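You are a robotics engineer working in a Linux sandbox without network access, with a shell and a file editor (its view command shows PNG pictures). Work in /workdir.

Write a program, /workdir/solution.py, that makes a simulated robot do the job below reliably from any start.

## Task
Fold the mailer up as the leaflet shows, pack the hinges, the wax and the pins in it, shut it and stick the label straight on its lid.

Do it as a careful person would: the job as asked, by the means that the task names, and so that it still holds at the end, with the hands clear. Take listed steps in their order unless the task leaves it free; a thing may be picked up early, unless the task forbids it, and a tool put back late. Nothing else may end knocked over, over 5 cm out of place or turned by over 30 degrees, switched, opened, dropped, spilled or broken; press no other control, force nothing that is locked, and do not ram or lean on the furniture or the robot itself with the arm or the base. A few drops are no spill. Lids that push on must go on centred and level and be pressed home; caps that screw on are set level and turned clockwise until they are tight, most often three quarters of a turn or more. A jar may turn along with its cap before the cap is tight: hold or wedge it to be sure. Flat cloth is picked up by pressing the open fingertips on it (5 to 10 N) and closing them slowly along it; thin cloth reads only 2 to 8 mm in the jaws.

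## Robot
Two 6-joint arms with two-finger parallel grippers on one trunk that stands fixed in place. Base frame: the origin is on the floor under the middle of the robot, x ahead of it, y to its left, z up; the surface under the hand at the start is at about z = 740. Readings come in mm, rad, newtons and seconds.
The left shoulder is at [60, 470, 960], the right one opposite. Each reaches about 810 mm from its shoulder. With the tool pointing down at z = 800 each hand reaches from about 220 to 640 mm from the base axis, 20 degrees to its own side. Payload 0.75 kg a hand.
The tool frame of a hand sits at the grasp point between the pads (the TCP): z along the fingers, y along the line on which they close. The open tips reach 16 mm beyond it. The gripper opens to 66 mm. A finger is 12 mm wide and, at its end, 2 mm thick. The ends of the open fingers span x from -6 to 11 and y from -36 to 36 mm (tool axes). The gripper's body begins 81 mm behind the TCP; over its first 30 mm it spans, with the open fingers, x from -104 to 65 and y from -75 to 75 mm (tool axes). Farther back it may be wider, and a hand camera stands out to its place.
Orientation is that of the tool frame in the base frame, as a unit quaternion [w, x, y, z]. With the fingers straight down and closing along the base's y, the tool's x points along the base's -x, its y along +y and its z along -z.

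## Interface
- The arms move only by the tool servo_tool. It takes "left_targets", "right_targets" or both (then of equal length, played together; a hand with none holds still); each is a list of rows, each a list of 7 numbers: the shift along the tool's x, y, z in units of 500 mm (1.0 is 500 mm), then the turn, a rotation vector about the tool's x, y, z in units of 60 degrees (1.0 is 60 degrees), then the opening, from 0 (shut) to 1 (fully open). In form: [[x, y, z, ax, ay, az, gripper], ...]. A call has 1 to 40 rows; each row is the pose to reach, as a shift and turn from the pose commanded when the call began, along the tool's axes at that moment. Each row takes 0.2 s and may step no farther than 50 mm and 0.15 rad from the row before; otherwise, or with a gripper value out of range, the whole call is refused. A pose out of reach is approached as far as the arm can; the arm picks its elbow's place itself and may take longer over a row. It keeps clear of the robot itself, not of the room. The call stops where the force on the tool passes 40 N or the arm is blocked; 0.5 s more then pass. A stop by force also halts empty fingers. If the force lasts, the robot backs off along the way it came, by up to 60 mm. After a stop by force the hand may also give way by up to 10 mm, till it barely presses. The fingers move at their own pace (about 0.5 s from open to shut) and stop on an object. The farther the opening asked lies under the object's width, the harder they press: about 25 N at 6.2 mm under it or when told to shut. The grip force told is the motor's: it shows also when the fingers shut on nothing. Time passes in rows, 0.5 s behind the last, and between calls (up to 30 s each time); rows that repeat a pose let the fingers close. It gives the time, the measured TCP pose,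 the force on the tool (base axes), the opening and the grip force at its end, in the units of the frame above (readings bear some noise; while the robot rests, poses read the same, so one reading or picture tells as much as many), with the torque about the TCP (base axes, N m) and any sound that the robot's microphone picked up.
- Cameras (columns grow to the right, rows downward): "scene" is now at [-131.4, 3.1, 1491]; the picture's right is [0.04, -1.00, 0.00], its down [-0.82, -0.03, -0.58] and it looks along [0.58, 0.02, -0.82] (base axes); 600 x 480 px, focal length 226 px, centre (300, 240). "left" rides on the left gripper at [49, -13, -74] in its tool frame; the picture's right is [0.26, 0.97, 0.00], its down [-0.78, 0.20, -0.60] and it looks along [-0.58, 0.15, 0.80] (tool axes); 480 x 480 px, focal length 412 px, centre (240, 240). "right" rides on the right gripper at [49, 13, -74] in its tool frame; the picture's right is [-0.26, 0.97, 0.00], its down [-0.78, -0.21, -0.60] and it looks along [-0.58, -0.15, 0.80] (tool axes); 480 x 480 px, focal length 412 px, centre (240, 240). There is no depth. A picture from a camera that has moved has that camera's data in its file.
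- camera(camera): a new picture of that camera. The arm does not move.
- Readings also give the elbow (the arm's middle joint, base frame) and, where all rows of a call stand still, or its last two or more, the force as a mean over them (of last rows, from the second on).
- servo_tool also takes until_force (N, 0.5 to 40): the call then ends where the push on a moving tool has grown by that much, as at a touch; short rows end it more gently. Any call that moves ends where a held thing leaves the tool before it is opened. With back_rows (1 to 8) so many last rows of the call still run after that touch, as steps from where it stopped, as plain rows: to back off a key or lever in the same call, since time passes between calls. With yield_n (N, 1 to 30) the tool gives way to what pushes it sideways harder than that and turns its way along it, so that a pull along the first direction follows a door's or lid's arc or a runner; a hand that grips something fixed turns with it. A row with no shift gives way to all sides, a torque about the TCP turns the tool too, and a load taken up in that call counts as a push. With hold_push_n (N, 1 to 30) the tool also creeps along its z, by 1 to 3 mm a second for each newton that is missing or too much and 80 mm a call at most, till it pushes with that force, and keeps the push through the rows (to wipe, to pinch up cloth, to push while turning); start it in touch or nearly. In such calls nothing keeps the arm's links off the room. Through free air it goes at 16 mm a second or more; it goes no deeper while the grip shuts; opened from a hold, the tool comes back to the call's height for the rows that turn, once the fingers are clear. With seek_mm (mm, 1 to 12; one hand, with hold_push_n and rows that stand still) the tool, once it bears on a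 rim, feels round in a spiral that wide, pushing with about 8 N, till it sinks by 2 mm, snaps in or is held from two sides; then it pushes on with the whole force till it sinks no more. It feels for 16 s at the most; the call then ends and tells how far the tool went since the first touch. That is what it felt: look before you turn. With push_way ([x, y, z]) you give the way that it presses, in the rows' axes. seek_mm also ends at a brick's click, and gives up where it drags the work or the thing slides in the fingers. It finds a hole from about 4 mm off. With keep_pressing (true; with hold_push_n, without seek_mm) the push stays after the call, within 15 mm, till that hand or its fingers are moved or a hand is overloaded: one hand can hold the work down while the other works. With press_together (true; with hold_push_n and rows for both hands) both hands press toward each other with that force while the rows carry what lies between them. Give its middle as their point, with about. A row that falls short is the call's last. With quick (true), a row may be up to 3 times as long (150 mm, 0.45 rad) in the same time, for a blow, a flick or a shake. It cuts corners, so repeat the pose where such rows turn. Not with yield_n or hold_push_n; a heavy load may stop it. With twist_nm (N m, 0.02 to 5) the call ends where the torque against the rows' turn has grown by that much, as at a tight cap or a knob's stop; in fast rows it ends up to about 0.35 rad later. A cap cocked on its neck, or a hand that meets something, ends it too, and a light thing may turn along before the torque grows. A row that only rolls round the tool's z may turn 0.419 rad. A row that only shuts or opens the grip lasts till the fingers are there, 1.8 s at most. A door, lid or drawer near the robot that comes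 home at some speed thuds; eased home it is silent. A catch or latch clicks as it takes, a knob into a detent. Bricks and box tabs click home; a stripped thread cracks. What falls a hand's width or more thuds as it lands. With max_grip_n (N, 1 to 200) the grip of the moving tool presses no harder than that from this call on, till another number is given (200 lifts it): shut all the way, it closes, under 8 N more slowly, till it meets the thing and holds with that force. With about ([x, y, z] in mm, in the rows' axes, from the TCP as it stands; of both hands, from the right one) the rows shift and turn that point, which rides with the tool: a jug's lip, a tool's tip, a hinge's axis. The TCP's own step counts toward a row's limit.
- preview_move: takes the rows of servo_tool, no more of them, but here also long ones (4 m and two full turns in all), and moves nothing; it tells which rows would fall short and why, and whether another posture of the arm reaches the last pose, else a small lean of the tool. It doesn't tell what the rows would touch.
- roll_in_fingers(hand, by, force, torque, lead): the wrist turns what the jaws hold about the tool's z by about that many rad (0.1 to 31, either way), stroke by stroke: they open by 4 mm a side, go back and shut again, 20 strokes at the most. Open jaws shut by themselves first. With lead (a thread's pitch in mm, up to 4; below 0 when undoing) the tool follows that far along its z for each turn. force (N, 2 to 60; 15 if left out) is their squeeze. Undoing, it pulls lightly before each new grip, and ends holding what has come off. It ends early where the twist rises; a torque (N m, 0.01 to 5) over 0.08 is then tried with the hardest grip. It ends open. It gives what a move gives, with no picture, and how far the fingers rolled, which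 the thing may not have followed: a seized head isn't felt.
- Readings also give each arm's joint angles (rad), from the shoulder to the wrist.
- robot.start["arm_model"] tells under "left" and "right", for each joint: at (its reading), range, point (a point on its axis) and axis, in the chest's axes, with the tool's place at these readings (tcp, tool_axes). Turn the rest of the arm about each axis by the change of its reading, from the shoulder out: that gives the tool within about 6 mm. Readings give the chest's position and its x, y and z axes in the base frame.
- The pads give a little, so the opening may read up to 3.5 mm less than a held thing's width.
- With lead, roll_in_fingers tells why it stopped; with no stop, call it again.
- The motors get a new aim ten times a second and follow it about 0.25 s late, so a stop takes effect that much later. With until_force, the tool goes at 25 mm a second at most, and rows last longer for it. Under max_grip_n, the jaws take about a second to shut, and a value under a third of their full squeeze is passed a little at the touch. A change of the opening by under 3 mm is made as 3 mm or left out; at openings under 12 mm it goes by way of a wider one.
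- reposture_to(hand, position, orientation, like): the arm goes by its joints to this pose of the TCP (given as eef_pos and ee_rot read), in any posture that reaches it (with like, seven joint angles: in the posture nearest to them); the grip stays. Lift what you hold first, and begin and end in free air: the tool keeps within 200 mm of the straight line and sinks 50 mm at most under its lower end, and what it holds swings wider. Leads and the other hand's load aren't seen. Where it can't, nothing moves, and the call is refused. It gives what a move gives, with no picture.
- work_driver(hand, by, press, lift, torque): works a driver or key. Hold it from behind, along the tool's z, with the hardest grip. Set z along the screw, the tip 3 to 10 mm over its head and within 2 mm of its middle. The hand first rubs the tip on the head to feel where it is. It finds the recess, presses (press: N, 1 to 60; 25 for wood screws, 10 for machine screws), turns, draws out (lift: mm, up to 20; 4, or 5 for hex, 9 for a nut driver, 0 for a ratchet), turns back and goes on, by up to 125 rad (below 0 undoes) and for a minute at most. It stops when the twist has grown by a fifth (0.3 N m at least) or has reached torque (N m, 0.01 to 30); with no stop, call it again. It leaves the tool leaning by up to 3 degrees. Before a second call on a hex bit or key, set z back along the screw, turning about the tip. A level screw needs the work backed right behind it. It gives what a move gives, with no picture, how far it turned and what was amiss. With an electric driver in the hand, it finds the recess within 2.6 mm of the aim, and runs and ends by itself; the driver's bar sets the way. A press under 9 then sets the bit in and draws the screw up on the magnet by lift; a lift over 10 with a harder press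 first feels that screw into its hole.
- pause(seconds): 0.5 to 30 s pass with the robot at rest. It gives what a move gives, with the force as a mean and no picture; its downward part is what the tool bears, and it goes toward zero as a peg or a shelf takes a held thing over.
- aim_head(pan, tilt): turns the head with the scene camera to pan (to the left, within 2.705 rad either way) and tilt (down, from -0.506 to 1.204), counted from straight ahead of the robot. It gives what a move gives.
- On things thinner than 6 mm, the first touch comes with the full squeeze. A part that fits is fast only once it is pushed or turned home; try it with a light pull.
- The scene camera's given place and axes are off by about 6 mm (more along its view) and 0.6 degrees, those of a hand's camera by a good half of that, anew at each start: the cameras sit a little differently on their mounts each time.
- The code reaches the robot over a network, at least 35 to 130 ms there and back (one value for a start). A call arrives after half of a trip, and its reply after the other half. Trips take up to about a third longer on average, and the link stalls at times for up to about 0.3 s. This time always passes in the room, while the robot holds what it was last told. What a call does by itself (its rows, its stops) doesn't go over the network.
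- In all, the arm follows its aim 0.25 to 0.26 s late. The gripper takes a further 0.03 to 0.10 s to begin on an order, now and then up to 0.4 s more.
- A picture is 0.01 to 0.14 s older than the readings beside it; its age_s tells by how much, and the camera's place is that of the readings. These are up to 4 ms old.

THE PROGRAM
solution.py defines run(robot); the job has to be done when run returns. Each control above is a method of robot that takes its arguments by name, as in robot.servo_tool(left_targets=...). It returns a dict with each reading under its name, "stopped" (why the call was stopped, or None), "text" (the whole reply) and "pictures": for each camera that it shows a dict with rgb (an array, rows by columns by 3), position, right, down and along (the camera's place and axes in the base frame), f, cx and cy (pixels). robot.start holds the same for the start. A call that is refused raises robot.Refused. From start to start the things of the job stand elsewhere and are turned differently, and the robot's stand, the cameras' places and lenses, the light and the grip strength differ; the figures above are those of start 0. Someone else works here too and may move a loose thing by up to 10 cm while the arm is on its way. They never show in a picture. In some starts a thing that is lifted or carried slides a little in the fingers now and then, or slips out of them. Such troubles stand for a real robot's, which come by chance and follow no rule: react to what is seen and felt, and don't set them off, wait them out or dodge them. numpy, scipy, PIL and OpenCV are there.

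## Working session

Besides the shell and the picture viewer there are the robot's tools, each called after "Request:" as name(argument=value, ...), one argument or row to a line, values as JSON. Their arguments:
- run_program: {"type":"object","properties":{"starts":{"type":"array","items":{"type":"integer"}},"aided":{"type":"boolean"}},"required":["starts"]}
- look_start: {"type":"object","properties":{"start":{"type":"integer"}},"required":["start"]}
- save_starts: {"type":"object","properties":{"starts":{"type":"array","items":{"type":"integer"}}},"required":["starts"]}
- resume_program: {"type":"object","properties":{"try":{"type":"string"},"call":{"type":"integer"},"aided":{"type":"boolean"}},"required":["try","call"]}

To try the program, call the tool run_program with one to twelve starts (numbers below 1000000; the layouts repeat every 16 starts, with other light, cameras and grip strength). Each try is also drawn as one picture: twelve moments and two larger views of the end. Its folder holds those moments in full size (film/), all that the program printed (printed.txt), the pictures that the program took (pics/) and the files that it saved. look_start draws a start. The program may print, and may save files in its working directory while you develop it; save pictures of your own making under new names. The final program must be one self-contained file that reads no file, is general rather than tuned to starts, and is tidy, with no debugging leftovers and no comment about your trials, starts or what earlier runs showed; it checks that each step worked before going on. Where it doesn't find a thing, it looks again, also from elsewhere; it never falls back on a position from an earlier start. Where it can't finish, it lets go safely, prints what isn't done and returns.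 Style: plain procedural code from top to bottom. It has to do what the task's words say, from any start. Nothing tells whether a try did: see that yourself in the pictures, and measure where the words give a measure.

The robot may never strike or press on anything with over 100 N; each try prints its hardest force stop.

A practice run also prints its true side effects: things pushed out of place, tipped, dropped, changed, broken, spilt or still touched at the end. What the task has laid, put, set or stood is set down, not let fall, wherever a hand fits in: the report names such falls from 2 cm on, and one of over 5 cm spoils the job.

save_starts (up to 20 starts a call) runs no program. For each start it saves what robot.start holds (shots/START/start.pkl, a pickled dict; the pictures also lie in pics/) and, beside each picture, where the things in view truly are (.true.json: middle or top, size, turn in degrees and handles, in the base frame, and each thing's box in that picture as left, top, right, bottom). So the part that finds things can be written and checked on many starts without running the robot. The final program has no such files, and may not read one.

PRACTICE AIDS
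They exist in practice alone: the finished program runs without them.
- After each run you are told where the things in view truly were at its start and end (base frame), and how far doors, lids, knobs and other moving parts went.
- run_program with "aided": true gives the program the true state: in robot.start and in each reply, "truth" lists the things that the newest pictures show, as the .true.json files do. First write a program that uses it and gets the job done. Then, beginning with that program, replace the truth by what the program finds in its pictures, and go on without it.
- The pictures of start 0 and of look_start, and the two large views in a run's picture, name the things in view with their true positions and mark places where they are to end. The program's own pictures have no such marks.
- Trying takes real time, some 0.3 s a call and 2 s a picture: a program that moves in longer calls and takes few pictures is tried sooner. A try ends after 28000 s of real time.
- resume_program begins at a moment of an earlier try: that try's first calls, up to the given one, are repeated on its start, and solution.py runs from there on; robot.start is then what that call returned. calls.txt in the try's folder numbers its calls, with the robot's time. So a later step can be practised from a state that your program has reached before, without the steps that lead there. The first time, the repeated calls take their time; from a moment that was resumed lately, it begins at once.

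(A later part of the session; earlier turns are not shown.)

```bash
cd /workdir; cat dev/p4_see.py dev/p5_plan.py
```

```text
PRIOR = {h: np.r_[np.radians([1, 0.7, 0.7, 3, 2, 4]), 5, 5, 3, np.radians([0.5] * 3), 2.5, 2.5, 4, np.radians([0.35] * 3)] for h in HANDS}
PRIOR['scene'] = np.r_[7, 7, 7, np.radians([0.6] * 3)]


def camera_pose(view, cal):
    if view['name'] == 'scene':
        return view['given'][0] + cal[:3], expm(cal[3:]) @ view['given'][1]
    p, R = true_fk(view['name'], view['joints'], cal)
    offset, axes = S['mount'][view['name']]
    return p + R @ (offset + cal[12:15]), R @ expm(cal[15:]) @ axes


def look(name):
    pic = S['robot'].camera(camera=name)['pictures'][name]
    rgb = cv2.GaussianBlur(np.asarray(pic['rgb'], np.float32), (0, 0), 0.7) + 4
    return prepared(dict(name=name, rgb=rgb, f=pic['f'], centre=np.array([pic['cx'], pic['cy']]) - 0.5,
                         given=(np.array(pic['position']), pic_axes(pic)), joints=joints(name) if name in HANDS else None))


def prepared(view):
    """Adds the camera's real pose, and each pixel's lightness, redness, blueness and brownness, on a scale from the table's green to the card's brown."""
    name = view['name']
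    view['eye'], view['axes'] = camera_pose(view, S['cal'][name])
    view['light'], tint = view['rgb'].mean(2), np.log(view['rgb'][..., ::2] / view['rgb'][..., 1:2])
    light = from_above(view, view['light'])
    near = (np.abs(MAP_X - 480) < 200) & (np.abs(MAP_Y - 130) < 560) & (light > 70)
    above, view['level'] = from_above(view, tint)[near], np.median(light[near]) if near.any() else 130
    green = above[(above[:, 0] < -0.06) & (above[:, 1] < 0.12)]
    if len(green) > 150:
        S['green'][name] = np.median(green, 0)
    warmth = (above - S['green'][name]) @ [1, -1]
    if (warmth > 0.27).sum() > 1200 and len(S['warmth'][name]) < 7:
        S['warmth'][name].append(np.median(warmth[warmth > 0.27]))
    view['red'], view['blue'] = np.moveaxis(tint - S['green'][name], -1, 0) * 0.53 / np.median(S['warmth'][name] or [0.53])
    view['brown'] = 2 * view['red'] - view['blue']
    return view


def project(view, points):
    x = (points - view['eye']) @ view['axes']
    return x[..., :2] / np.maximum(x[..., 2:], 10) * view['f'] + view['centre']


def sample(image, pixels, outside=np.nan):
    return map_coordinates(image, [pixels[..., 1], pixels[..., 0]], order=1, cval=outside)


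def seen_from(view, box):
    """The same view with its camera given in the mailer's own frame."""
    M = rot_z(box['yaw'])
    return dict(view, eye=M.T @ (view['eye'] - [box['x'], box['y'], 0]), axes=M.T @ view['axes'])


def card_mask(view, box):
    mask = np.zeros(view['red'].shape, np.uint8)
    for panel, shape in SHAPES.items():
        R, p = placed(panel, box)
        for w in (-1.5, 0, 1.5):
            corners = project(view, np.c_[shape, np.full(len(shape), w)] @ R.T + p)
            cv2.fillPoly(mask, [np.round(np.clip(corners, -3000, 3000) * 16).astype(np.int32)], 1, shift=4)
    return mask


def silhouette(view, box):
    """Rim points that should stand out against the table: their numbers, the face that each is on, and the way out in the picture."""
    P, T, N = rims(box)
    x = project(view, P)
    t = project(view, P + T) - x
    n = t[:, ::-1] * [-1, 1] / (np.linalg.norm(t, axis=1, keepdims=True) + 1e-9)
    index, n = np.tile(np.arange(len(P)), 2), np.vstack([n, -n])
    face = 1.5 * np.sign(((project(view, P + N) - x)[index] * n).sum(1))[:, None]
    x = project(view, P[index] + face * N[index])
    mask = card_mask(view, box).astype(np.float32)
    free = sum(sample(mask, x + d * n, 1) for d in (2, 4)) < 0.1
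    return index[free], face[free], n[free]


def find_edges(view, x, n, reach):
    """Along each way out, the place within reach where the brown card ends; and whether there is one, and light enough to tell."""
    steps = np.arange(-reach - 4, reach + 4.1, 0.5)
    line = x[:, None] + n[:, None] * steps[:, None]
    brown, light = sample(view['brown'], line), sample(view['light'], line)
    inside, outside, lit = brown[:, :-16], brown[:, 16:], np.minimum(light[:, :-16], light[:, 16:]) > 50
    likely = (inside - outside > 0.33) & (inside > 0.55) & (inside < 1.65) & (outside < 0.62) & lit
    drop = np.where(likely, brown[:, 6:-10] - brown[:, 10:-6], 0)
    return x + n * steps[8 + drop.argmax(1)][:, None], drop.max(1) > 0.12, lit.any(1)


def fit_view(view, box, reaches, loose=()):
    """Moves the camera round the mailer, and turns the loose panels, till the outline lies on the picture's edges."""
    near, shape = seen_from(view, box), at_origin(box)
    for reach in reaches:
        index, face, n = silhouette(near, shape)
        P, _, N = rims(shape)
        target, found, lit = find_edges(near, project(near, P[index] + face * N[index]), n, reach)
        if found.sum() < 30:
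            return None

        def changed(a):
            return (dict(near, eye=near['eye'] + a[:3], axes=expm(a[3:6] / 300) @ near['axes']),
                    dict(shape, **{panel: shape[panel] + da for panel, da in zip(loose, a[6:])}))

        def misses(a):
            moved, bent = changed(a)
            points, _, normals = rims(bent) if loose else (P, None, N)
            return np.r_[((project(moved, points[index] + face * normals[index]) - target) * n).sum(1)[found], a[:6] * 0.02, a[6:] * 0.2]

        fit = least_squares(misses, np.zeros(6 + len(loose)), loss='cauchy', f_scale=max(reach / 5, 0.7), max_nfev=12)
        near, shape = changed(fit.x)
    good = (np.abs(fit.fun[:found.sum()]) < 1.5).sum()
    spread = np.linalg.inv(fit.jac.T @ fit.jac + 1e-6 * np.eye(len(fit.x)))
    return dict(name=view['name'], joints=view['joints'], given=view['given'], eye=near['eye'], axes=near['axes'], good=good, share=good / lit.sum(),
                weight=np.linalg.cholesky(np.linalg.inv(spread[:6, :6])).T / 5, angles={k: (shape[k], spread[6 + i, 6 + i] ** 0.5) for i, k in enumerate(loose)})


def disagreement(fit, cal, pose):
    eye, axes = camera_pose(fit, cal)
    M = rot_z(pose[2])
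    return fit['weight'] @ np.r_[M.T @ (eye - [pose[0], pose[1], 0]) - fit['eye'], logm(M.T @ axes @ fit['axes'].T) * 300]


def adjust(learn):
    """Finds the mailer's place from the views of it; with learn, also the errors of arms and cameras from all views so far."""
    places, names = S['places'] if learn else S['places'][-1:], list(PRIOR) if learn else []
    cuts = np.cumsum([len(PRIOR[name]) for name in names], dtype=int)

    def unpack(x):
        *errors, poses = np.split(x, cuts)
        return dict(S['cal'], **{name: e * PRIOR[name] for name, e in zip(names, errors)}), poses.reshape(-1, 3) / [1, 1, 100], errors

    def misses(x):
        cal, poses, errors = unpack(x)
        return np.concatenate([disagreement(fit, cal[fit['name']], pose) for place, pose in zip(places, poses) for fit in place['fits']] + errors)

    start = np.concatenate([S['cal'][name] / PRIOR[name] for name in names] + [place['pose'] * [1, 1, 100] for place in places])
    result = least_squares(misses, start, loss='soft_l1', max_nfev=15)
    S['cal'], poses, _ = unpack(result.x)
    for place, pose in zip(places, poses):
        place['pose'] = pose
    S['box'].update(x=poses[-1][0], y=poses[-1][1], yaw=poses[-1][2])
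    return np.sqrt(np.mean(result.fun ** 2))


def new_place():
    S['places'] = [place for place in S['places'] if place['fits']] + [dict(pose=np.array([S['box'][k] for k in ('x', 'y', 'yaw')]), fits=[])]


CELL = 4.0
MAP_X, MAP_Y = np.meshgrid(np.arange(0, 1000, CELL), np.arange(-640, 840, CELL), indexing='ij')


def cells(points):
    """Column and row in the map of the table for points of the room."""
    return (np.asarray(points)[..., 1::-1] - [MAP_Y[0, 0], MAP_X[0, 0]]) / CELL


def from_above(view, image, height=0.0):
    pixels = project(view, np.dstack([MAP_X, MAP_Y, np.full(MAP_X.shape, TABLE + height)])).astype(np.float32)
    return cv2.remap(image, pixels[..., 0], pixels[..., 1], cv2.INTER_LINEAR)


def table_and_card(view):
    """Maps of where the bare table and where brown card are seen."""
    red, blue, light = (from_above(view, image) for image in (view['red'], view['blue'], view['light']))
    return (np.abs(red) < 0.1) & (np.abs(blue) < 0.12) & (light > 50), (red > 0.18) & (red < 0.55) & (blue < -0.04) & (blue > -0.4) & (light > 50)


def disk(radius):
    return cv2.getStructuringElement(cv2.MORPH_ELLIPSE, (2 * radius + 1, 2 * radius + 1))


def footprint(points):
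    """The map of the cells that lie within the outline of some points."""
    return cv2.fillConvexPoly(np.zeros(MAP_X.shape, np.uint8), cv2.convexHull(np.round(cells(points)).astype(np.int32)), 1)


def map_things(view):
    """Maps the table top, and how high the things round the mailer stand: small boxes, the dark label feeder, tall things."""
    table, card = table_and_card(view)
    _, blobs, stats, _ = cv2.connectedComponentsWithStats(cv2.morphologyEx(table.astype(np.uint8), cv2.MORPH_OPEN, disk(3)))
    green = np.isin(blobs, 1 + np.flatnonzero(stats[1:, 4] * CELL ** 2 > 60000))
    S['table'] = footprint(np.c_[MAP_X[green], MAP_Y[green]])
    small = sum((footprint(item_corners(*item)) for item in S['items'].values() if not in_mailer(item)), 0 * S['table'])
    known = (cv2.dilate(shadow(view, S['box']), disk(3)) > 0) | (cv2.dilate(small, disk(7)) > 0) | (card & (MAP_X < 720))
    things = ~table & ~known & (cv2.erode(S['table'], disk(4)) > 0) & (np.abs(MAP_Y) < 720)
    count, blobs, stats, _ = cv2.connectedComponentsWithStats(cv2.morphologyEx(things.astype(np.uint8), cv2.MORPH_OPEN, disk(2)))
    light, heights = from_above(view, view['light']), np.zeros(count, np.float32)
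    for k in range(1, count):
        area, dark = stats[k, 4] * CELL ** 2, np.mean(light[blobs == k] < 0.8 * np.median(light[table]))
        heights[k] = 0 if area < 900 else 76 if area > 12000 and dark > 0.4 else 300 if MAP_X[blobs == k].max() > 760 else 26
    S['heights'] = cv2.dilate(np.maximum(heights[blobs], 26 * small.astype(np.float32)), disk(2))
    S['bulk'] = np.maximum(S['heights'], cv2.dilate(S['heights'] * (S['heights'] > 40), disk(5)))
    S['free'] = cv2.morphologyEx(table.astype(np.uint8), cv2.MORPH_CLOSE, disk(2)) * (S['heights'] == 0)


def shadow(view, box):
    """The map of the table that the mailer hides from the camera."""
    mask, eye = np.zeros(MAP_X.shape, np.uint8), view['eye']
    for panel, shape in SHAPES.items():
        R, p = placed(panel, box)
        rays = np.c_[shape, np.zeros(len(shape))] @ R.T + p - eye
        cv2.fillPoly(mask, [np.round(cells(eye + rays * (TABLE - eye[2]) / np.minimum(rays[:, 2:], -30)) * 16).astype(np.int32)], 1, shift=4)
    return mask


def spot_mailer(view, turns, within=130):
    """The place and turn, among those given, at which the mailer's outline covers most card and least table."""
    table, card = table_and_card(view)
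    picture, best = card.astype(np.float32) - table, (-np.inf,)
    for yaw in turns:
        box = dict(S['box'], yaw=yaw)
        stamp = shadow(view, box).astype(np.float32)
        stamp = 2 * stamp - cv2.dilate(stamp, np.ones((9, 9)))
        x, y, w, h = cv2.boundingRect((stamp != 0).astype(np.uint8))
        scores = cv2.matchTemplate(picture, stamp[y:y + h, x:x + w], cv2.TM_CCORR)
        row, column = (np.indices(scores.shape) - [[[y]], [[x]]]) * CELL
        k = np.unravel_index(np.where(np.hypot(row, column) < within, scores, -np.inf).argmax(), scores.shape)
        best = max(best, (scores[k] / np.abs(stamp).sum(), box['x'] + row[k], box['y'] + column[k], yaw))
    return best


ITEMS = {'wax': (85, 36, 20), 'hinges': (88, 44, 26), 'pins': (60, 40, 24)}


def item_corners(place, size):
    """The corners of a small box that stands at (x, y, yaw, height of its foot)."""
    return np.array([(a, b, c) for c in (1, 0) for a in (-0.5, 0.5) for b in (-0.5, 0.5)]) * size @ rot_z(place[2]).T + [place[0], place[1], TABLE + place[3]]


def in_box_frame(points):
    M, origin = placed('floor')
    return (points - origin) @ M


def in_mailer(item):
    return S['box']['outer+'] > 60 and (np.abs(in_box_frame(item_corners(*item).mean(0))[:2]) < [92, 54]).all()


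def item_tint(view, name):
    """Above 0 where a pixel has the colour of the orange, the blue or the green box; card in the shade comes near to orange."""
    red, blue, shade = view['red'], view['blue'], np.maximum(np.log(view['level'] / view['light']), 0)
    return {'wax': red - blue - 0.8 - 0.55 * shade, 'hinges': blue - red - 0.55, 'pins': 3 * np.minimum(-red, -blue) - 0.25}[name] * (view['light'] > 28)


def item_mask(view, name, reach=22):
    """What lies within the largest group of patches of a small box's colour; its white band and print split the colour up."""
    colour = cv2.morphologyEx((item_tint(view, name) > 0).astype(np.uint8), cv2.MORPH_OPEN, disk(2))
    groups = cv2.connectedComponents(cv2.dilate(colour, disk(reach)))[1] * colour
    if not groups.any():
        return colour
    pixels = np.argwhere(groups == np.bincount(groups[groups > 0]).argmax())[:, ::-1]
    return cv2.fillConvexPoly(0 * colour, cv2.convexHull(pixels.astype(np.int32)), 1)


def item_in(view, name):
    """A small box as a picture from above shows it, lying flat or on its side, and how many pixels its outline misses by."""
    pixels = np.argwhere(item_mask(view, name))[:, ::-1]
    if len(pixels) < 1000:
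        return None, np.inf
    ways, (length, width, height) = rot_z(np.arange(0, 6.28, 0.15))[:, :2, 0], ITEMS[name]
    extent, ray = (pixels @ ways.T).max(0) + 0.5, view['axes'] @ [*(pixels.mean(0) - view['centre']) / view['f'], 1]
    x, y, _ = view['eye'] + ray * (TABLE + height - view['eye'][2]) / ray[2]
    foot = 3.0 * in_mailer(((x, y, 0, 0), ITEMS[name]))
    fits = [(least_squares(lambda a: (project(view, item_corners((*a, foot), size)) @ ways.T).max(0) - extent, [x, y, yaw], x_scale=[1, 1, 0.03], loss='soft_l1'), size)
            for size in ((length, width, height), (length, height, width)) for yaw in (0, 1, 2)]
    fit, size = min(fits, key=lambda option: option[0].cost * (1 if option[1][2] == height else 2))
    return (np.r_[fit.x, foot], size), np.abs(fit.fun).mean()


def item_spots(view, name):
    """The places on the table where the scene camera shows most of a small box's colour."""
    score = cv2.GaussianBlur(from_above(view, np.clip(item_tint(view, name) + 0.05, 0, 0.3) * (view['light'] > 28), 15), (0, 0), 5)
    score, spots = score * S['table'] * (S['heights'] < 40) * (MAP_X < 740) * (MAP_Y > -120), []
    for _ in range(2):
        spots.append(np.array([MAP_X.flat[score.argmax()], MAP_Y.flat[score.argmax()]]))
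        score = score * (np.hypot(MAP_X - spots[-1][0], MAP_Y - spots[-1][1]) > 120)
    return spots
def lean(azimuth, elevation, roll, tilt=0.0):
    """The tool with its body toward an azimuth, at an elevation; roll 0 has the camera on top; tilt tips it toward the mailer's front."""
    back, e = rot_z(np.radians(azimuth))[:, 0], np.radians(elevation)
    return turn([1, 0, 0], tilt) @ frame(-np.cos(e) * back - np.sin(e) * UP, np.cos(e) * UP - np.sin(e) * back) @ rot_z(np.radians(roll))


def room(points, box=None):
    """Way points given in the mailer's frame (from the middle of its floor's card), as way points of the room."""
    M, origin = placed('floor', box)
    return [(origin + M @ p, M @ R, grip, M @ push, tool_point) for p, R, grip, push, tool_point in points]


def height_at(points, heights):
    column, row = np.moveaxis(np.round(cells(points)).astype(int), -1, 0)
    return heights[np.clip(row, 0, heights.shape[0] - 1), np.clip(column, 0, heights.shape[1] - 1)]


def strain(h, p, R, load=0.0, heights=True):
    """For runs of poses (along the last axis): how near they come to the arm's limits. Under 1 they are in easy reach and clear of things."""
    q = ik(h, p, R) - S['cal'][h][:6]
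    wrist = p - 200 * R[..., 2] - shoulder(h)
    over = [(np.hypot(wrist[..., 0], wrist[..., 1]) - 500) / (80 + 0.25 * np.minimum(wrist[..., 2] + 15, 0)), (np.linalg.norm(wrist, axis=-1) - 530) / 60,
            (q[..., 2] - 2.3) / 0.5, (np.abs(q[..., 3]) - 1.5) / 1.2, (q[..., 4] - 1.6) / 0.45, (0.8 - q[..., 4]) / 0.55, (np.abs(q[..., 5]) - 2.2) / 0.65]
    over.append(load * np.abs(np.cross(wrist, R[..., 2])[..., 2]) / np.hypot(wrist[..., 0], wrist[..., 1]) / 8)
    body = p[..., None, :] + np.vstack([BODY, TIP]) @ R.swapaxes(-1, -2)
    things = height_at(body, S['bulk'])
    things = things * (heights | (things > 40))
    hits = ((things > 0) & (body[..., 2] < TABLE + 1.1 * things + 6)) | ((body[..., 0] < 200) & (body[..., 2] < 858))
    tips = [body[..., -1, :] + side * (np.asarray(load) > 0)[..., None] * R[..., 1] for side in (-42, 42)]
    off_table = (body[..., -1, 2] < TABLE + 6) & (height_at(np.array(tips), S['table']) == 0).any(0)
    worst = np.maximum(np.max(over, 0), 9 * (hits.any(-1) | off_table)).max(-1)
    return np.maximum(worst, 9 * (np.abs(np.diff(q, axis=-2)) > 2.5).any((-1, -2)))


def strain_at(h, points, places):
    """The strain of way points in the mailer's frame, with the mailer at each of the places (x, y, yaw)."""
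    M, origin = rot_z(places[:, 2])[:, None], np.c_[places[:, :2], np.full(len(places), TABLE + 1.5)][:, None]
    p, R = np.array([point[0] for point in points]), np.array([point[1] for point in points])
    return strain(h, origin + (M @ p[..., None])[..., 0], M @ R, np.array([20.0 * (point[3][2] < -15) for point in points]))


def here():
    return np.array([[S['box'][k] for k in ('x', 'y', 'yaw')]])


def other(h):
    return HANDS[h == 'left']


def best_ways(job, places):
    """A job lists, for the working hand and then for the helping one, the ways it could go. Gives, for each working hand, the strains of all ways."""
    barred, job = (other(job[-1]), job[:-1]) if job[-1] in HANDS else (None, job)
    wrists = [np.mean([p - 200 * R[:, 2] for way in ways for p, R, *_ in way], 0) for ways in job]
    apart = (rot_z(places[:, 2]) @ (wrists[0] - wrists[-1]))[:, 1]
    return {h: [np.array([strain_at(hand, way, places) for way in ways]) + 9 * ((apart * SIDE[h] < -90) | (h == barred)) for hand, ways in zip((h, other(h)), job)] for h in HANDS}


def job_strain(job, places):
    """A tuple lists jobs of which any one will do."""
    if len(places) > 2000:
        return np.concatenate([job_strain(job, part) for part in np.array_split(places, 2)])
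    if isinstance(job, tuple):
        return np.min([job_strain(variant, places) for variant in job], 0)
    return np.min([np.max([part.min(0) for part in parts], 0) for parts in best_ways(job, places).values()], 0)


def choose(job):
    """The working hand and the easiest way for each hand, with the mailer where it is."""
    job = min(job, key=lambda variant: job_strain(variant, here())[0]) if isinstance(job, tuple) else job
    table = best_ways(job, here())
    h = min(HANDS, key=lambda hand: max(part.min() for part in table[hand]))
    return [h] + [ways[part.argmin()] for ways, part in zip(job, table[h])]


GRID = np.stack(np.meshgrid(np.arange(245, 530, 15.0), np.arange(-105, 316, 15.0), np.radians(np.arange(-180, 180, 7.5)), indexing='ij'), -1)


def gap(a, b):
    """How far two places of the mailer are apart, in steps of the grid."""
    return np.hypot(np.linalg.norm((a - b)[..., :2], axis=-1) / 15, wrap((a - b)[..., 2]) / np.radians(7.5))


def crowding(places):
    """For the mailer at each place: 0 where it is free, 1 where it would nudge a small box, more where it may not go."""
    points = np.vstack([rims(at_origin(S['box']))[0][::5], [(u, v, TABLE) for u in (-104, 104) for v in (-60, 60)]])
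    points = points @ rot_z(places[:, 2]).swapaxes(1, 2) + np.c_[places[:, :2], np.zeros(len(places))][:, None]
    things = height_at(points, S['heights'])
    things = np.where(points[..., 2] < TABLE + things + 8, things, 0).max(1)
    on_table = height_at(points[:, -4:], S['table']).all(1)
    return np.where((things > 40) | (points[..., 0] < np.where(points[..., 2] > TABLE + 60, 210, 140)).any(1) | ~on_table, 100, things > 0)


def route(jobs, later, also):
    """A way over the table to a place where one of the jobs and all in also can be done with ease; more jobs and the later ones are a gain."""
    places, shape = GRID.reshape(-1, 3), GRID.shape[:3]
    toll = 1 + 12 * np.array([crowding(row.reshape(-1, 3)) for row in GRID]).reshape(shape)
    steps = [step for step in np.ndindex(3, 3, 3) if step != (1, 1, 1)]

    def neighbours(values, outside):
        padded = np.pad(np.pad(values, ((1, 1), (1, 1), (0, 0)), constant_values=outside), ((0, 0), (0, 0), (1, 1)), 'wrap')
        return np.array([padded[i:, j:, k:][:shape[0], :shape[1], :shape[2]] for i, j, k in steps])

    grips, turning = 0, np.array([k != 1 for _, _, k in steps])[:, None, None, None]
    for kind, _, strains in slide_holds(GRID[toll < 100]):
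        grip = np.zeros(shape, np.float32)
        grip[toll < 100] = np.clip((0.95 - strains) / 0.3, 0, 1)
        grips = grips + np.minimum(grip, neighbours(grip, 0)) * ((kind != 'fingers') | ~turning)
    prices = (toll + 0.6 / (grips + 0.002)) * np.linalg.norm(np.array(steps) - 1, axis=1)[:, None, None, None]
    cost = np.where(gap(GRID, here()[0]) < 1.1, 0, np.inf)
    for _ in range(70):
        options = neighbours(cost, np.inf) + prices
        cost = np.minimum(cost, options.min(0))
    came = np.argmin(options, 0)
    open_places = np.flatnonzero((toll.ravel() < 100) & (cost.ravel() < 2500))
    strains = np.array([job_strain(job, places[open_places]) for job in jobs])
    open_places, strains = open_places[strains.min(0) < 0.93], strains[:, strains.min(0) < 0.93]
    if not len(open_places):
        raise Failed('there is no free place on the table for the next step')
    worst = np.max([strains.min(0)] + [np.minimum(job_strain(job, places[open_places]), 2) for job in also], 0)
    score, going = cost.ravel()[open_places] * 0.5 + 10 * (toll.ravel()[open_places] > 1) + 40 * worst ** 2 + 100 * (worst > 0.93) - 14 * (strains < 0.75).sum(0), 1
    for job in later:
        going = np.minimum(going, np.clip((0.95 - job_strain(job, places[open_places])) / 0.25, 0, 1))
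        score -= 12 * going
    node, path = np.array(np.unravel_index(open_places[score.argmin()], cost.shape)), []
    while not path or cost[last] > 0:
        last = tuple(node)
        path.insert(0, GRID[last])
        node = (node + steps[came[last]] - 1) % cost.shape
```

```bash
cd /workdir; cat dev/p6_jobs.py dev/p7_look.py
```

```text
AZIMUTH = {'front': -90, 'tuck': 90, '-': 180, '+': 0}
ROLLS = (90, -90)


def pad(R, toward, width=66.0):
    """The tip of the finger that lies toward a direction."""
    return np.array([2.0, np.sign(R[:, 1] @ toward) * width / 2, 16.0])


def polar(radius, degrees, across=0.0):
    z = (radius + 1j * across) * np.exp(1j * np.radians(degrees))
    return np.array([z.real, z.imag])


def by_crease(panel, along):
    """A function that gives the point so far out and up from a crease that lies flat, in the mailer's frame."""
    _, point, way, _ = PANELS[panel]
    start = np.array([point[0] + along * abs(way[1]), point[1] + along * abs(way[0]), 0.0])
    return lambda out, up: start + out * np.array([*way, 0.0]) + up * UP


def pinch_ways(panel):
    """One fingertip on the card inside the crease, the other beyond the flap's edge; then the hand tips over."""
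    azimuth, ways = AZIMUTH.get(panel, AZIMUTH.get(panel[-1])), []
    for along in {'front': (-70, -30, 30, 70), 'tuck': (-45, 0, 45)}.get(panel, (-5,)):
        foot = by_crease(panel, along)(PANELS[panel][3] - 61.5, 1.5)
        for roll in ROLLS:
            poses = [lean(azimuth, elevation, roll) for elevation in (87, 107, 125)]
            if poses[0][1, 0] > -0.5:
                ways.append([at(foot, R, pad(poses[0], -rot_z(np.radians(azimuth))[:, 0]), push=-20 * UP) for R in poses])
    return ways


def scoop(point, edge, depth):
    """The fingertip comes down beside a lifted edge and slips under it."""
    return [(point(out, up), point(-force, 0) - point(0, 0)) for out, up, force in ((edge + 14, 10, 0), (edge + 4, 3, 0), (edge - depth, 3, 0.7))]


def by_lower_finger(place, push, R, width):
    return at(place, R, pad(R, -UP, width), width / 66, push)


def behind(point, lengths, angles, force):
    """The place at the back of the last of a chain of panels, and a push square to that panel."""
    place = sum(polar(length, angle) for length, angle in zip(lengths, angles)) + polar(0, angles[-1], -3.5)
    return point(*place), point(*polar(0, angles[-1], force)) - point(0, 0)


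def front_ways(s):
    """The push also goes sideways, toward the holding hand, so that the mailer does not turn about it."""
    point, (edge, height) = by_crease('front', 32 * s), polar(55, S['box']['front'])
    path = [(*stage, 44) for stage in scoop(point, edge, np.clip(0.8 * height - 2, 7, 16))]
    for r, angle, force, width in ((40, 34, 2, 44), (41, 50, 3, 44), (43, 70, 4, 30), (43, 95, 4, 0), (43, 120, 5, 0), (44, 137, 5, 0), (45, 149, 6, 0), (45, 158, 6, 0)):
        place, push = behind(point, [r], [angle], force)
        path.append((place, push - [0.45 * s * push[1], 0, 0], width))
    return [[by_lower_finger(place, push, lean(swing * s - 90, 46, -90 * s), width) for place, push, width in path] for swing in (25, 40, 12)]


def back_ways():
    """One stroke raises wall and lid by the tuck flap; a second one goes in under the lid and folds the wall itself."""
    point, (edge, height) = by_crease('back', 0), sum(map(polar, (55, 104.5, 48.5), np.cumsum([S['box'][k] for k in ('back', 'lid', 'tuck')])))
    first = scoop(point, edge, np.clip(0.8 * height - 2, 7, 22))
    first += [behind(point, (55, 104.5, reach), angles, 1) for reach, *angles in ((35, 5, 9, 34), (32, 13, 22, 51), (29, 29, 43, 76), (28, 49, 65, 98), (28, 69, 88, 122), (28, 88, 108, 142))]
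    off_flap, under_lid = ([(point(*place), np.zeros(3)) for place in places] for places in (((40, 188), (160, 175), (220, 110)), ((212, 50), (125, 26), (60, 26))))
    second = under_lid + [behind(point, [r], [a], force) for r, a, force in ((40, 60, 2), (44, 90, 5), (46, 110, 5), (46, 128, 6), (47, 144, 8), (47, 157, 10))]
    return [[by_lower_finger(*stage, lean(azimuth, elevation, roll), width) for path, elevation, width in ((first + off_flap, 45, 44), (second, 38, 0)) for stage in path]
            for roll in ROLLS for azimuth in (90, 70, 110)]


def hold_ways(spots, width=0.0, height=1.5):
    """Fingertips on the card at (u, v), with the hand at an azimuth and elevation, in one of some rolls."""
    ways = []
    for u, v, azimuth, elevation, rolls in spots:
        for roll in rolls:
            R = lean(azimuth, elevation, roll)
            lowest = np.array([8.0 if R[2, 0] < -0.05 else -4.0 if R[2, 0] > 0.05 else 2.0, -2 * np.sign(np.round(R[2, 1], 1)), 16.0])
            ways.append([at([u, v, height], R, lowest, width / 66)])
    return ways


def middle_job():
    """The blank lies where the right hand gets well over it."""
    return [hold_ways([(0, 50, azimuth, 66, (0,)) for azimuth in range(0, 360, 30)], 0, 40), 'right']


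def back_job():
    low, high = (hold_ways([(0, -38, azimuth, elevation, ROLLS) for azimuth in (-90, -75, -105)]) for elevation in (52, 72))
    return [back_ways(), [a + b for a, b in zip(low, high)]]


def front_job():
    return tuple([front_ways(s), hold_ways([(-25 * s, 22, 90 + swing * s, elevation, [-90 * s]) for swing, elevation in ((90, 65), (90, 70), (82, 68))])] for s in (1, -1))


def ear_ways(ear):
    """The shut fingertips come in from the side behind an ear, and sweep it round over the floor."""
    sign, fore, now = 1 if ear[-1] == '+' else -1, 1 if ear.startswith('back') else -1, S['box'][ear]
    path = [(85, now - 12, 0), (39, now - 28, 0)] + [(37 - angle / 50, angle, 1.7) for angle in np.linspace(now + 5, 152, 7)]
    ways = []
    for roll in (90 * sign, 180, -90 * sign)[:3 if fore > 0 else 2]:
        ways.append([])
        for radius, angle, force in path:
            (out, inward), push = polar(radius, angle, -5), polar(0, angle, force)
            swing = np.interp(angle, (0, 152), (-10, 18))
            ways[-1].append(at([sign * (95 + out), fore * (54 - inward), 20], lean(90 - sign * (90 + fore * swing), 43, roll), grip=0, push=[sign * push[0], -fore * push[1], 0]))
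    return ways


def side_holds(end):
    sign = 1 if end == '+' else -1
    return hold_ways([(-sign * 40, v, 90 + sign * (90 + swing), 77, (0, -90 * sign)) for v, swing in ((-10, 0), (-5, 25))])


def ear_job(ear):
    return [ear_ways(ear), side_holds(ear[-1])]


def square_ways():
    """The open fingertips on the top edges of the two ears of one end."""
    return [[at([95 * sign, 0, 50], lean(azimuth, elevation, roll), grip=1)] for sign in (-1, 1) for azimuth, elevation in ((0, 90), (0, 76), (180, 76)) for roll in (0, 180)]


def roll_ways(end):
    """The shut fingertips nudge both ears in, then lift the side and roll it over them, till the finger's sloping face lies across its ridge."""
    point, (outer, top, inner) = by_crease('outer' + end, 24), (S['box'][panel + end] for panel in ('outer', 'top', 'inner'))
    # Angles of outer wall, top and inner wall; the fingertip's reach up the inner wall and its push; the hand's elevation.
    stages = [(5, top + 5, inner + 10, 42, 1, 48), (14, top + 12, inner + 19, 38, 1, 48), (32, top + 12, inner + 20, 31, 1, 46), (56, top + 8, inner + 14, 24, 1, 42),
              (75, 8, 28, 18, 1.5, 38), (88, 12, 34, 15, 2, 35), (90, 25, 45, 15, 4, 32), (90, 42, 52, 15, 6, 30)]
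    path = [(point(out, 26) - [0, back, 0], point(-force, 0) - point(0, 0), 48) for back in (44, 4) for out, force in ((26, 0), (-5, 0.7), (26, 0))] + [(point(124, 60), np.zeros(3), 48)]
    path += [(*place, 48) for place in scoop(point, 62 + polar(52, top + inner)[0], 8)]
    path += [(*behind(point, (55, 7, stage[3]), np.cumsum(stage[:3]), stage[4]), stage[5]) for stage in stages]
    if outer + top + inner > 70:
        # A side that has sprung back is pushed by its ridge instead.
        path = [(point(*polar(55, outer) + [25, 0]), np.zeros(3), 42)] * 8
        path += [(*behind(point, (55, 1), (a, a + 40), 3), 42 - a / 10) for a in np.linspace(min(outer, 80), 90, 5)] + [(point(-4, 58), point(-4, -6) - point(0, 0), 31)]
    path.append((point(-20, 58), point(-4, -13) - point(0, 0), 30))
    return [[at(p, lean(AZIMUTH[end], elevation, roll), grip=0, push=push) for p, push, elevation in path] for roll in ROLLS]


def squeeze_ways(end):
    """The helping hand first holds the floor. Then its lower finger pushes the inner wall down, and the upper one hooks over the ridge."""
    sign, point = 1 if end == '+' else -1, by_crease('outer' + end, -24)
    # The lower fingertip's place, the opening, and the push outward and upward.
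    stages = [((-75, 78), 0, (0, 0)), ((-85, 72), 66, (0, 0)), ((-48, 70), 66, (0, 0)), ((-46, 40), 66, (0, -0.5)), ((-37, 27), 66, (1.5, -1.5)),
              ((-28, 22), 42, (1, -3)), ((-8.5, 21), 28, (0, -5))]
    R = lean(90 + sign * 90, 54, -90 * sign)
    path = [at(point(*place), R, pad(R, -UP, width), width / 66, point(*push) - point(0, 0)) for place, width, push in stages]
    return [hold_ways([(-sign * 32, -14, 90 + sign * 90, 74, [-90 * sign])])[0] + path]


def roll_job(end):
    return [roll_ways(end), squeeze_ways(end)]


def on_card(panel, u, v, w=0.0, **angles):
    """A point of a panel in the mailer's frame, and the panel's axes, with some panels at other angles than now."""
    M, p = placed(panel, dict(at_origin(S['box']), **angles))
    return p + M @ [u, v, w] - UP * (TABLE + 1.5), M


def wing_ways(end):
    """The jaws take a wing by its upper corner and turn it about its crease. Then they go round wing and lid and squeeze the fold shut."""
    sign, wing, box, ways = 1 if end == '+' else -1, 'wing' + end, S['box'], []
    # The front fingertip out from the crease, up the blank and off the lid; the opening.
    squeeze = [(40, 234, 31, 50), (36, 178, 31, 50), (16, 178, 29, 42), (0, 178, 28, 32), (-11, 178, 26, 29), (-19, 178, 22, 24), (-24, 178, 16, 16)]
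    for first_pitch in (0, 25):
        for finger in (1, -1):
            ways.append([])
            for t in np.linspace(0, 1, 7):
                p, M = on_card(wing, sign * 120, 178, lid=box['lid'] + t * (-38 - box['lid']), **{wing: box[wing] + t * (120 - box[wing])})
                pitch = np.radians(first_pitch + t * (24 - first_pitch))
                z = -M @ [sign * np.sin(pitch), np.cos(pitch), 0]
                ways[-1].append(at(p, frame(z, np.cross(finger * M[:, 2], z)), grip=0))
            for out, v, w, width in squeeze:
                p, M = on_card('lid', sign * (87 + out), v, w, lid=-38)
                R = frame(-M[:, 1], np.cross(finger * M[:, 2], -M[:, 1]))
                ways[-1].append(at(p, R, pad(R, M[:, 2], width), width / 66))
    return ways


def wing_job(end):
    load = max([26] + [size[2] for _, size in S['items'].values()]) + 1
    return [wing_ways(end), hold_ways([(0, -12, -90, 60, [0]), (0, -10, -75, 64, [0]), (0, -10, -105, 64, [0])], 66, load)]


def tuck_job():
    """The jaws take the tuck flap by its edge and turn it about its crease; then they carry the lid forward."""
    box, ways = S['box'], []
    stages = np.vstack([np.linspace((box['lid'], box['tuck']), (-38, 108), 7), np.linspace((-25, 95), (22, 52), 5)])
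    for u, pitch in ((0, 0), (-25, -30), (25, 30)):
        for finger in (1, -1):
            ways.append([])
            for lid, tuck in stages:
                p, M = on_card('tuck', u, 242, lid=lid, tuck=tuck)
                z = -M @ [np.sin(np.radians(pitch)), np.cos(np.radians(pitch)), 0]
                ways[-1].append(at(p, frame(z, np.cross(finger * M[:, 2], z)), grip=0, push=-2 * UP))
    return [ways]


def cradle_ways():
    """One open finger stands behind the back wall; the hand rocks about it, so that the other finger brings the lid down."""
    heel, ways = np.array([0.0, 56.5, 43.0]), []
    for finger in (1, -1):
        for tilt in (0, -20, 20, -35, 35):
            ways.append([])
            for lid in (53, 60, 66, 72, 81, 90):
                line = on_card('lid', 0, 109, -2, lid=lid)[0] + np.arange(40, 70, 0.5)[:, None] * on_card('lid', 0, 0, lid=lid)[1][:, 1] - heel
                across = unit(line[np.abs(np.linalg.norm(line, axis=1) - 66).argmin()])
                z = turn(across, tilt) @ np.cross([1, 0, 0], across)
                R = frame(z, np.cross(finger * across, z))
                ways[-1].append(at(heel, R, np.array([2 - 5 * np.sign(np.round(R[2, 0], 1)), -33.0 * finger, 16]), 1))
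    return ways


def shut_job(lid=5, tuck=62):
    """The shut fingertips bear the lid down by its tuck flap. Once the other hand has the lid, they push the flap under it and behind the front wall."""
    lid = min(lid, 50)
    # Angles of lid and flap, the fingertips' place on the flap and off it, and the hand's elevation.
    stages = [(lid, tuck, 228, -24, 66 - lid / 3)] + [(a, tuck + (a - lid) / 8, 228, -3, 66 - a / 3) for a in np.linspace(lid, 50, 4)]
    stages += [(53, tuck, 244, -9, 44), (53, max(tuck, 85), 244, -2.5, 38)] + [(a, b, v, -2.5, 36) for a, b, v in ((53, 100, 244), (53, 115, 244), (60, 114, 243), (66, 112, 240), (71, 108, 238))]
    return [[[at(on_card('tuck', 0, v, w, lid=a, tuck=b)[0], lean(azimuth, elevation, roll), grip=0) for a, b, v, w, elevation in stages]
             for azimuth in (-90, -65, -115) for roll in (0, 90, -90, 180)], cradle_ways()]


def lid_press_ways():
    path = [(on_card('lid', 0, 198, w, lid=lid)[0], -force * UP) for lid, w, force in ((66, -25, 0), (70, -2, 1), (80, -2, 4), (90, -2, 8))]
    return [[at(p, lean(azimuth, elevation, roll), grip=0, push=push) for p, push in path] for azimuth in (-90, -45, -135) for elevation in (75, 55) for roll in (0, 90, -90)]


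def flap_grips(panel, u, v, pitches, **angles):
    """The jaws round the free edge of a standing panel."""
    grips = []
    for pitch in pitches:
        for finger in (1, -1):
            p, M = on_card(panel, u, v, **angles)
            z = -M @ [np.sin(np.radians(pitch)), np.sign(v) * np.cos(np.radians(pitch)), 0]
            grips.append(at(p, frame(z, np.cross(finger * M[:, 2], z)), grip=0))
    return grips


def pin_points(h, pin, places):
    """For the mailer at each place: the shut fingertips on a point of its card, with the hand leaning toward its shoulder."""
    tips = np.c_[places[:, :2], np.full(len(places), TABLE + 3)] + rot_z(places[:, 2]) @ [*pin, 0]
    x, y, _ = (tips - shoulder(h)).T
    R, tip = rot_z(np.arctan2(y, x)) @ rot_y(-np.interp(np.hypot(x, y), (450, 650), (0.1, 0.5))) @ DOWN, np.array([8.0, 0, 16])
    return tips - R @ tip, R, 0, np.zeros(3), tip


def slide_holds(places):
    """The holds by which the mailer can be moved as it now is: their kind, each hand's way points at the places, and the strain there."""
    box, holds = S['box'], []
    if box['back'] < 20:
        pins = [(u * sign, v) for sign in (-1, 1) for u, v in [(122, -28), (118, 78), (108, 172)] + [(118, -78)] * (box['front'] < 6)]
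        points = {(h, pin): pin_points(h, pin, places) for h in HANDS for pin in pins}
        strains = {key: strain(key[0], p[:, None], R[:, None]) for key, (p, R, *_) in points.items()}
        for a in [('left', pin) for pin in pins]:
            for b in [('right', pin) for pin in pins if np.hypot(*np.subtract(pin, a[1])) > 195]:
                crossed = (110 - (points[a][0] - points[b][0])[:, 1]) / 100 + 0.9
                holds.append(('pins', {'left': points[a], 'right': points[b]}, np.max([strains[a], strains[b], crossed], 0)))
    standing, empty = box['back'] >= 20 and box['lid'] <= 80, not any(map(in_mailer, S['items'].values()))
    presses = sum(hold_ways([(0, 0, -90, 85, [0] if standing else (0, 90, 180, -90))], 66, 55 if box['lid'] > 80 else 1.5), []) * (not standing or (empty and box['lid'] < -10))
    grips = [grip for u in (-32, 32) for grip in flap_grips('front', u, -90, (0, -25, 25), front=86)] * (box['front'] > 60 and box['lid'] < -10)
    grips += flap_grips('tuck', 0, 240, (0, -30, 30)) * (standing and empty and box['back'] + box['lid'] + box['tuck'] > 35)
    for kind, (p, R, *rest) in [('fingers', press) for press in presses] + [('jaws', grip) for grip in grips]:
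        M = rot_z(places[:, 2])
        points = (np.c_[places[:, :2], np.full(len(places), TABLE + 1.5)] + M @ p, M @ R, *rest)
        holds += [(kind, {h: points}, strain(h, points[0][:, None], points[1][:, None])) for h in S['trained']]
    return holds
def viewpoints(h, targets, distances, lowest):
    """Reachable poses of a hand, clear of everything, from which its camera looks at one of the targets; with their joint angles."""
    draw, (offset, axes) = S['dice'].uniform, S['mount'][h]
    R = np.array([lean(draw(-180, 180), draw(48, 90), draw(-180, 180)) for _ in range(2500)])
    along = R @ axes[:, 2]
    p = np.array(targets)[S['dice'].integers(len(targets), size=len(R))] - along * draw(*distances, (len(R), 1)) - R @ offset
    body = p[:, None] + np.vstack([BODY, TIP]) @ R.swapaxes(1, 2)
    clear = cKDTree(rims(S['box'])[0]).query(body)[0].min(1) > 70
    good = clear & (along[:, 2] < -np.sin(np.radians(lowest))) & (strain(h, p[:, None], R[:, None]) < 0.75) & (body[..., 2].min(1) > TABLE + 95) & (p[:, 1] * SIDE[h] > -170)
    return p[good], R[good], ik(h, p[good], R[good])


def look_from(h, p, R):
    travel(h, at(p, R, np.zeros(3), 1))
    return look(h)


def look_down(h, target, distance):
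    """A picture of a point from as nearly straight above as the hand can get."""
    offset, axes = S['mount'][h]
    ways = [(frame(lean(azimuth, elevation, 0)[:, 2], rot_z(np.radians(spin))[:, 0]) @ axes.T, (90 - elevation) / 40)
            for spin in range(0, 360, 20) for azimuth, elevation in [(0, 90)] + [(a, e) for e in (78, 66, 54) for a in range(0, 360, 45)]]
    R = np.array([R for R, _ in ways])
    p = target - distance * R @ axes[:, 2] - R @ offset
    near = cKDTree(rims(S['box'])[0]).query(p[:, None] + np.vstack([BODY, TIP + [0, 35, 0], TIP - [0, 35, 0]]) @ R.swapaxes(1, 2))[0].min(1) < 40
    strains = strain(h, p[:, None], R[:, None]) + 9 * near
    k = np.argmin(np.where(strains < 0.95, np.maximum(strains, 0.5) + [price for _, price in ways] + 0.05 * np.abs(ik(h, p, R) - S['aim'][h]).max(1), 99 + strains))
    return look_from(h, p[k], R[k]) if strains[k] < 0.95 else look(h)


def find_in_scene(turns, within):
    """With both hands out of the way, finds the mailer roughly in the scene camera's picture and maps what stands round it."""
    for h in HANDS:
        park(h)
    view, box = look('scene'), S['box']
    _, box['x'], box['y'], box['yaw'] = spot_mailer(view, box['yaw'] + np.radians(np.arange(-turns, turns + 1, 4)), within)
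    new_place()
    add_fit(fit_view(view, box, (4, 3, 2)), 30, 0.3)
    map_things(view)
    return view


def add_fit(fit, count, share):
    """Corrects the mailer's place by a fitted view, if enough of the outline was found in it."""
    if fit is None or fit['good'] < count or fit['share'] < share:
        return False
    S['places'][-1]['fits'].append(fit)
    adjust(False)
    return True


def blank_views(h):
    return viewpoints(h, [spot('floor', u, v) for u in (-60, 0, 60) for v in (-20, 50, 120)], (230, 300), 48)


def calibrate(h, count=14):
    """Looks at the flat blank from many postures, and learns from that where the hand and its camera really are."""
    for _ in range(3):
        find_in_scene(180, 400)
        cal, (p, R, q) = dict(S['cal']), blank_views(h)
        if len(p) < count:
            break
        weighted, chosen, known = q * [2, 2, 2, 1.2, 1.5, 0.6], [int(np.argmin(R[:, 2] @ S['mount'][h][1][:, 2]))], 0
        while len(chosen) < count:
            chosen.append(int(np.linalg.norm(weighted[:, None] - weighted[chosen], axis=-1).min(1).argmax()))
        k = chosen[0]
        while chosen:
            k = min(chosen, key=lambda i: np.abs(q[i] - q[k]).max())
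            chosen.remove(k)
            view = look_from(h, p[k], R[k])
            box = S['box'] if known > 2 else dict(S['box'], **dict(zip(('x', 'y', 'yaw'), spot_mailer(view, S['box']['yaw'] + np.radians(np.arange(-12, 13, 3)))[1:])))
            fit = fit_view(view, box, (25, 15, 8, 4, 3, 3))
            if fit and fit['good'] > 55 and fit['share'] > 0.55:
                S['places'][-1]['fits'].append(fit)
                known += 1
                if known in (1, 2, 4, 7):
                    adjust(True)
        misfit, place = adjust(True), S['places'][-1]
        before = here()[0]
        find_in_scene(180, 400)
        if known > count / 2 and misfit < 1 and np.linalg.norm((here()[0] - before)[:2]) < 10 and abs(wrap(here()[0, 2] - before[2])) < 0.05:
            S['trained'].append(h)
            return
        place['fits'], S['cal'] = [], cal
    raise Failed('the %s hand cannot get a good look at the mailer' % h)


def locate(h=None):
    """Finds the mailer's place and the angles of its panels by a hand's camera from two sides; where that fails, it searches more widely."""
    box = S['box']
    for search in range(4):
        if search:
            find_in_scene(40 if search < 2 else 180, 250)
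        choices = {hand: viewpoints(hand, [spot('floor', 0, 15)], (290, 400), 52) for hand in S['trained']}
        if h is None or search or len(choices[h][0]) < 40:
            h = max(choices, key=lambda hand: len(choices[hand][0]))
        park(other(h))
        p, R, q = choices[h]
        cost, views = np.abs(q - S['aim'][h]).max(1), []
        for _ in range(min(2, len(p))):
            views.append(look_from(h, p[cost.argmin()], R[cost.argmin()]))
            cost -= np.linalg.norm((p + R @ S['mount'][h][0] - views[-1]['eye'])[:, :2], axis=1) / 60
        if views and measure(views):
            return
    raise Failed('the mailer cannot be seen well enough')


def measure(views):
    box = S['box']
    _, box['x'], box['y'], box['yaw'] = max(spot_mailer(view, box['yaw'] + np.radians(np.arange(-24, 25, 3))) for view in views)
    sync()
    new_place()
    return sum([add_fit(fit_view(view, box, (14, 8, 4, 3, 3)), 40, 0.35) for view in views]) > 0
```

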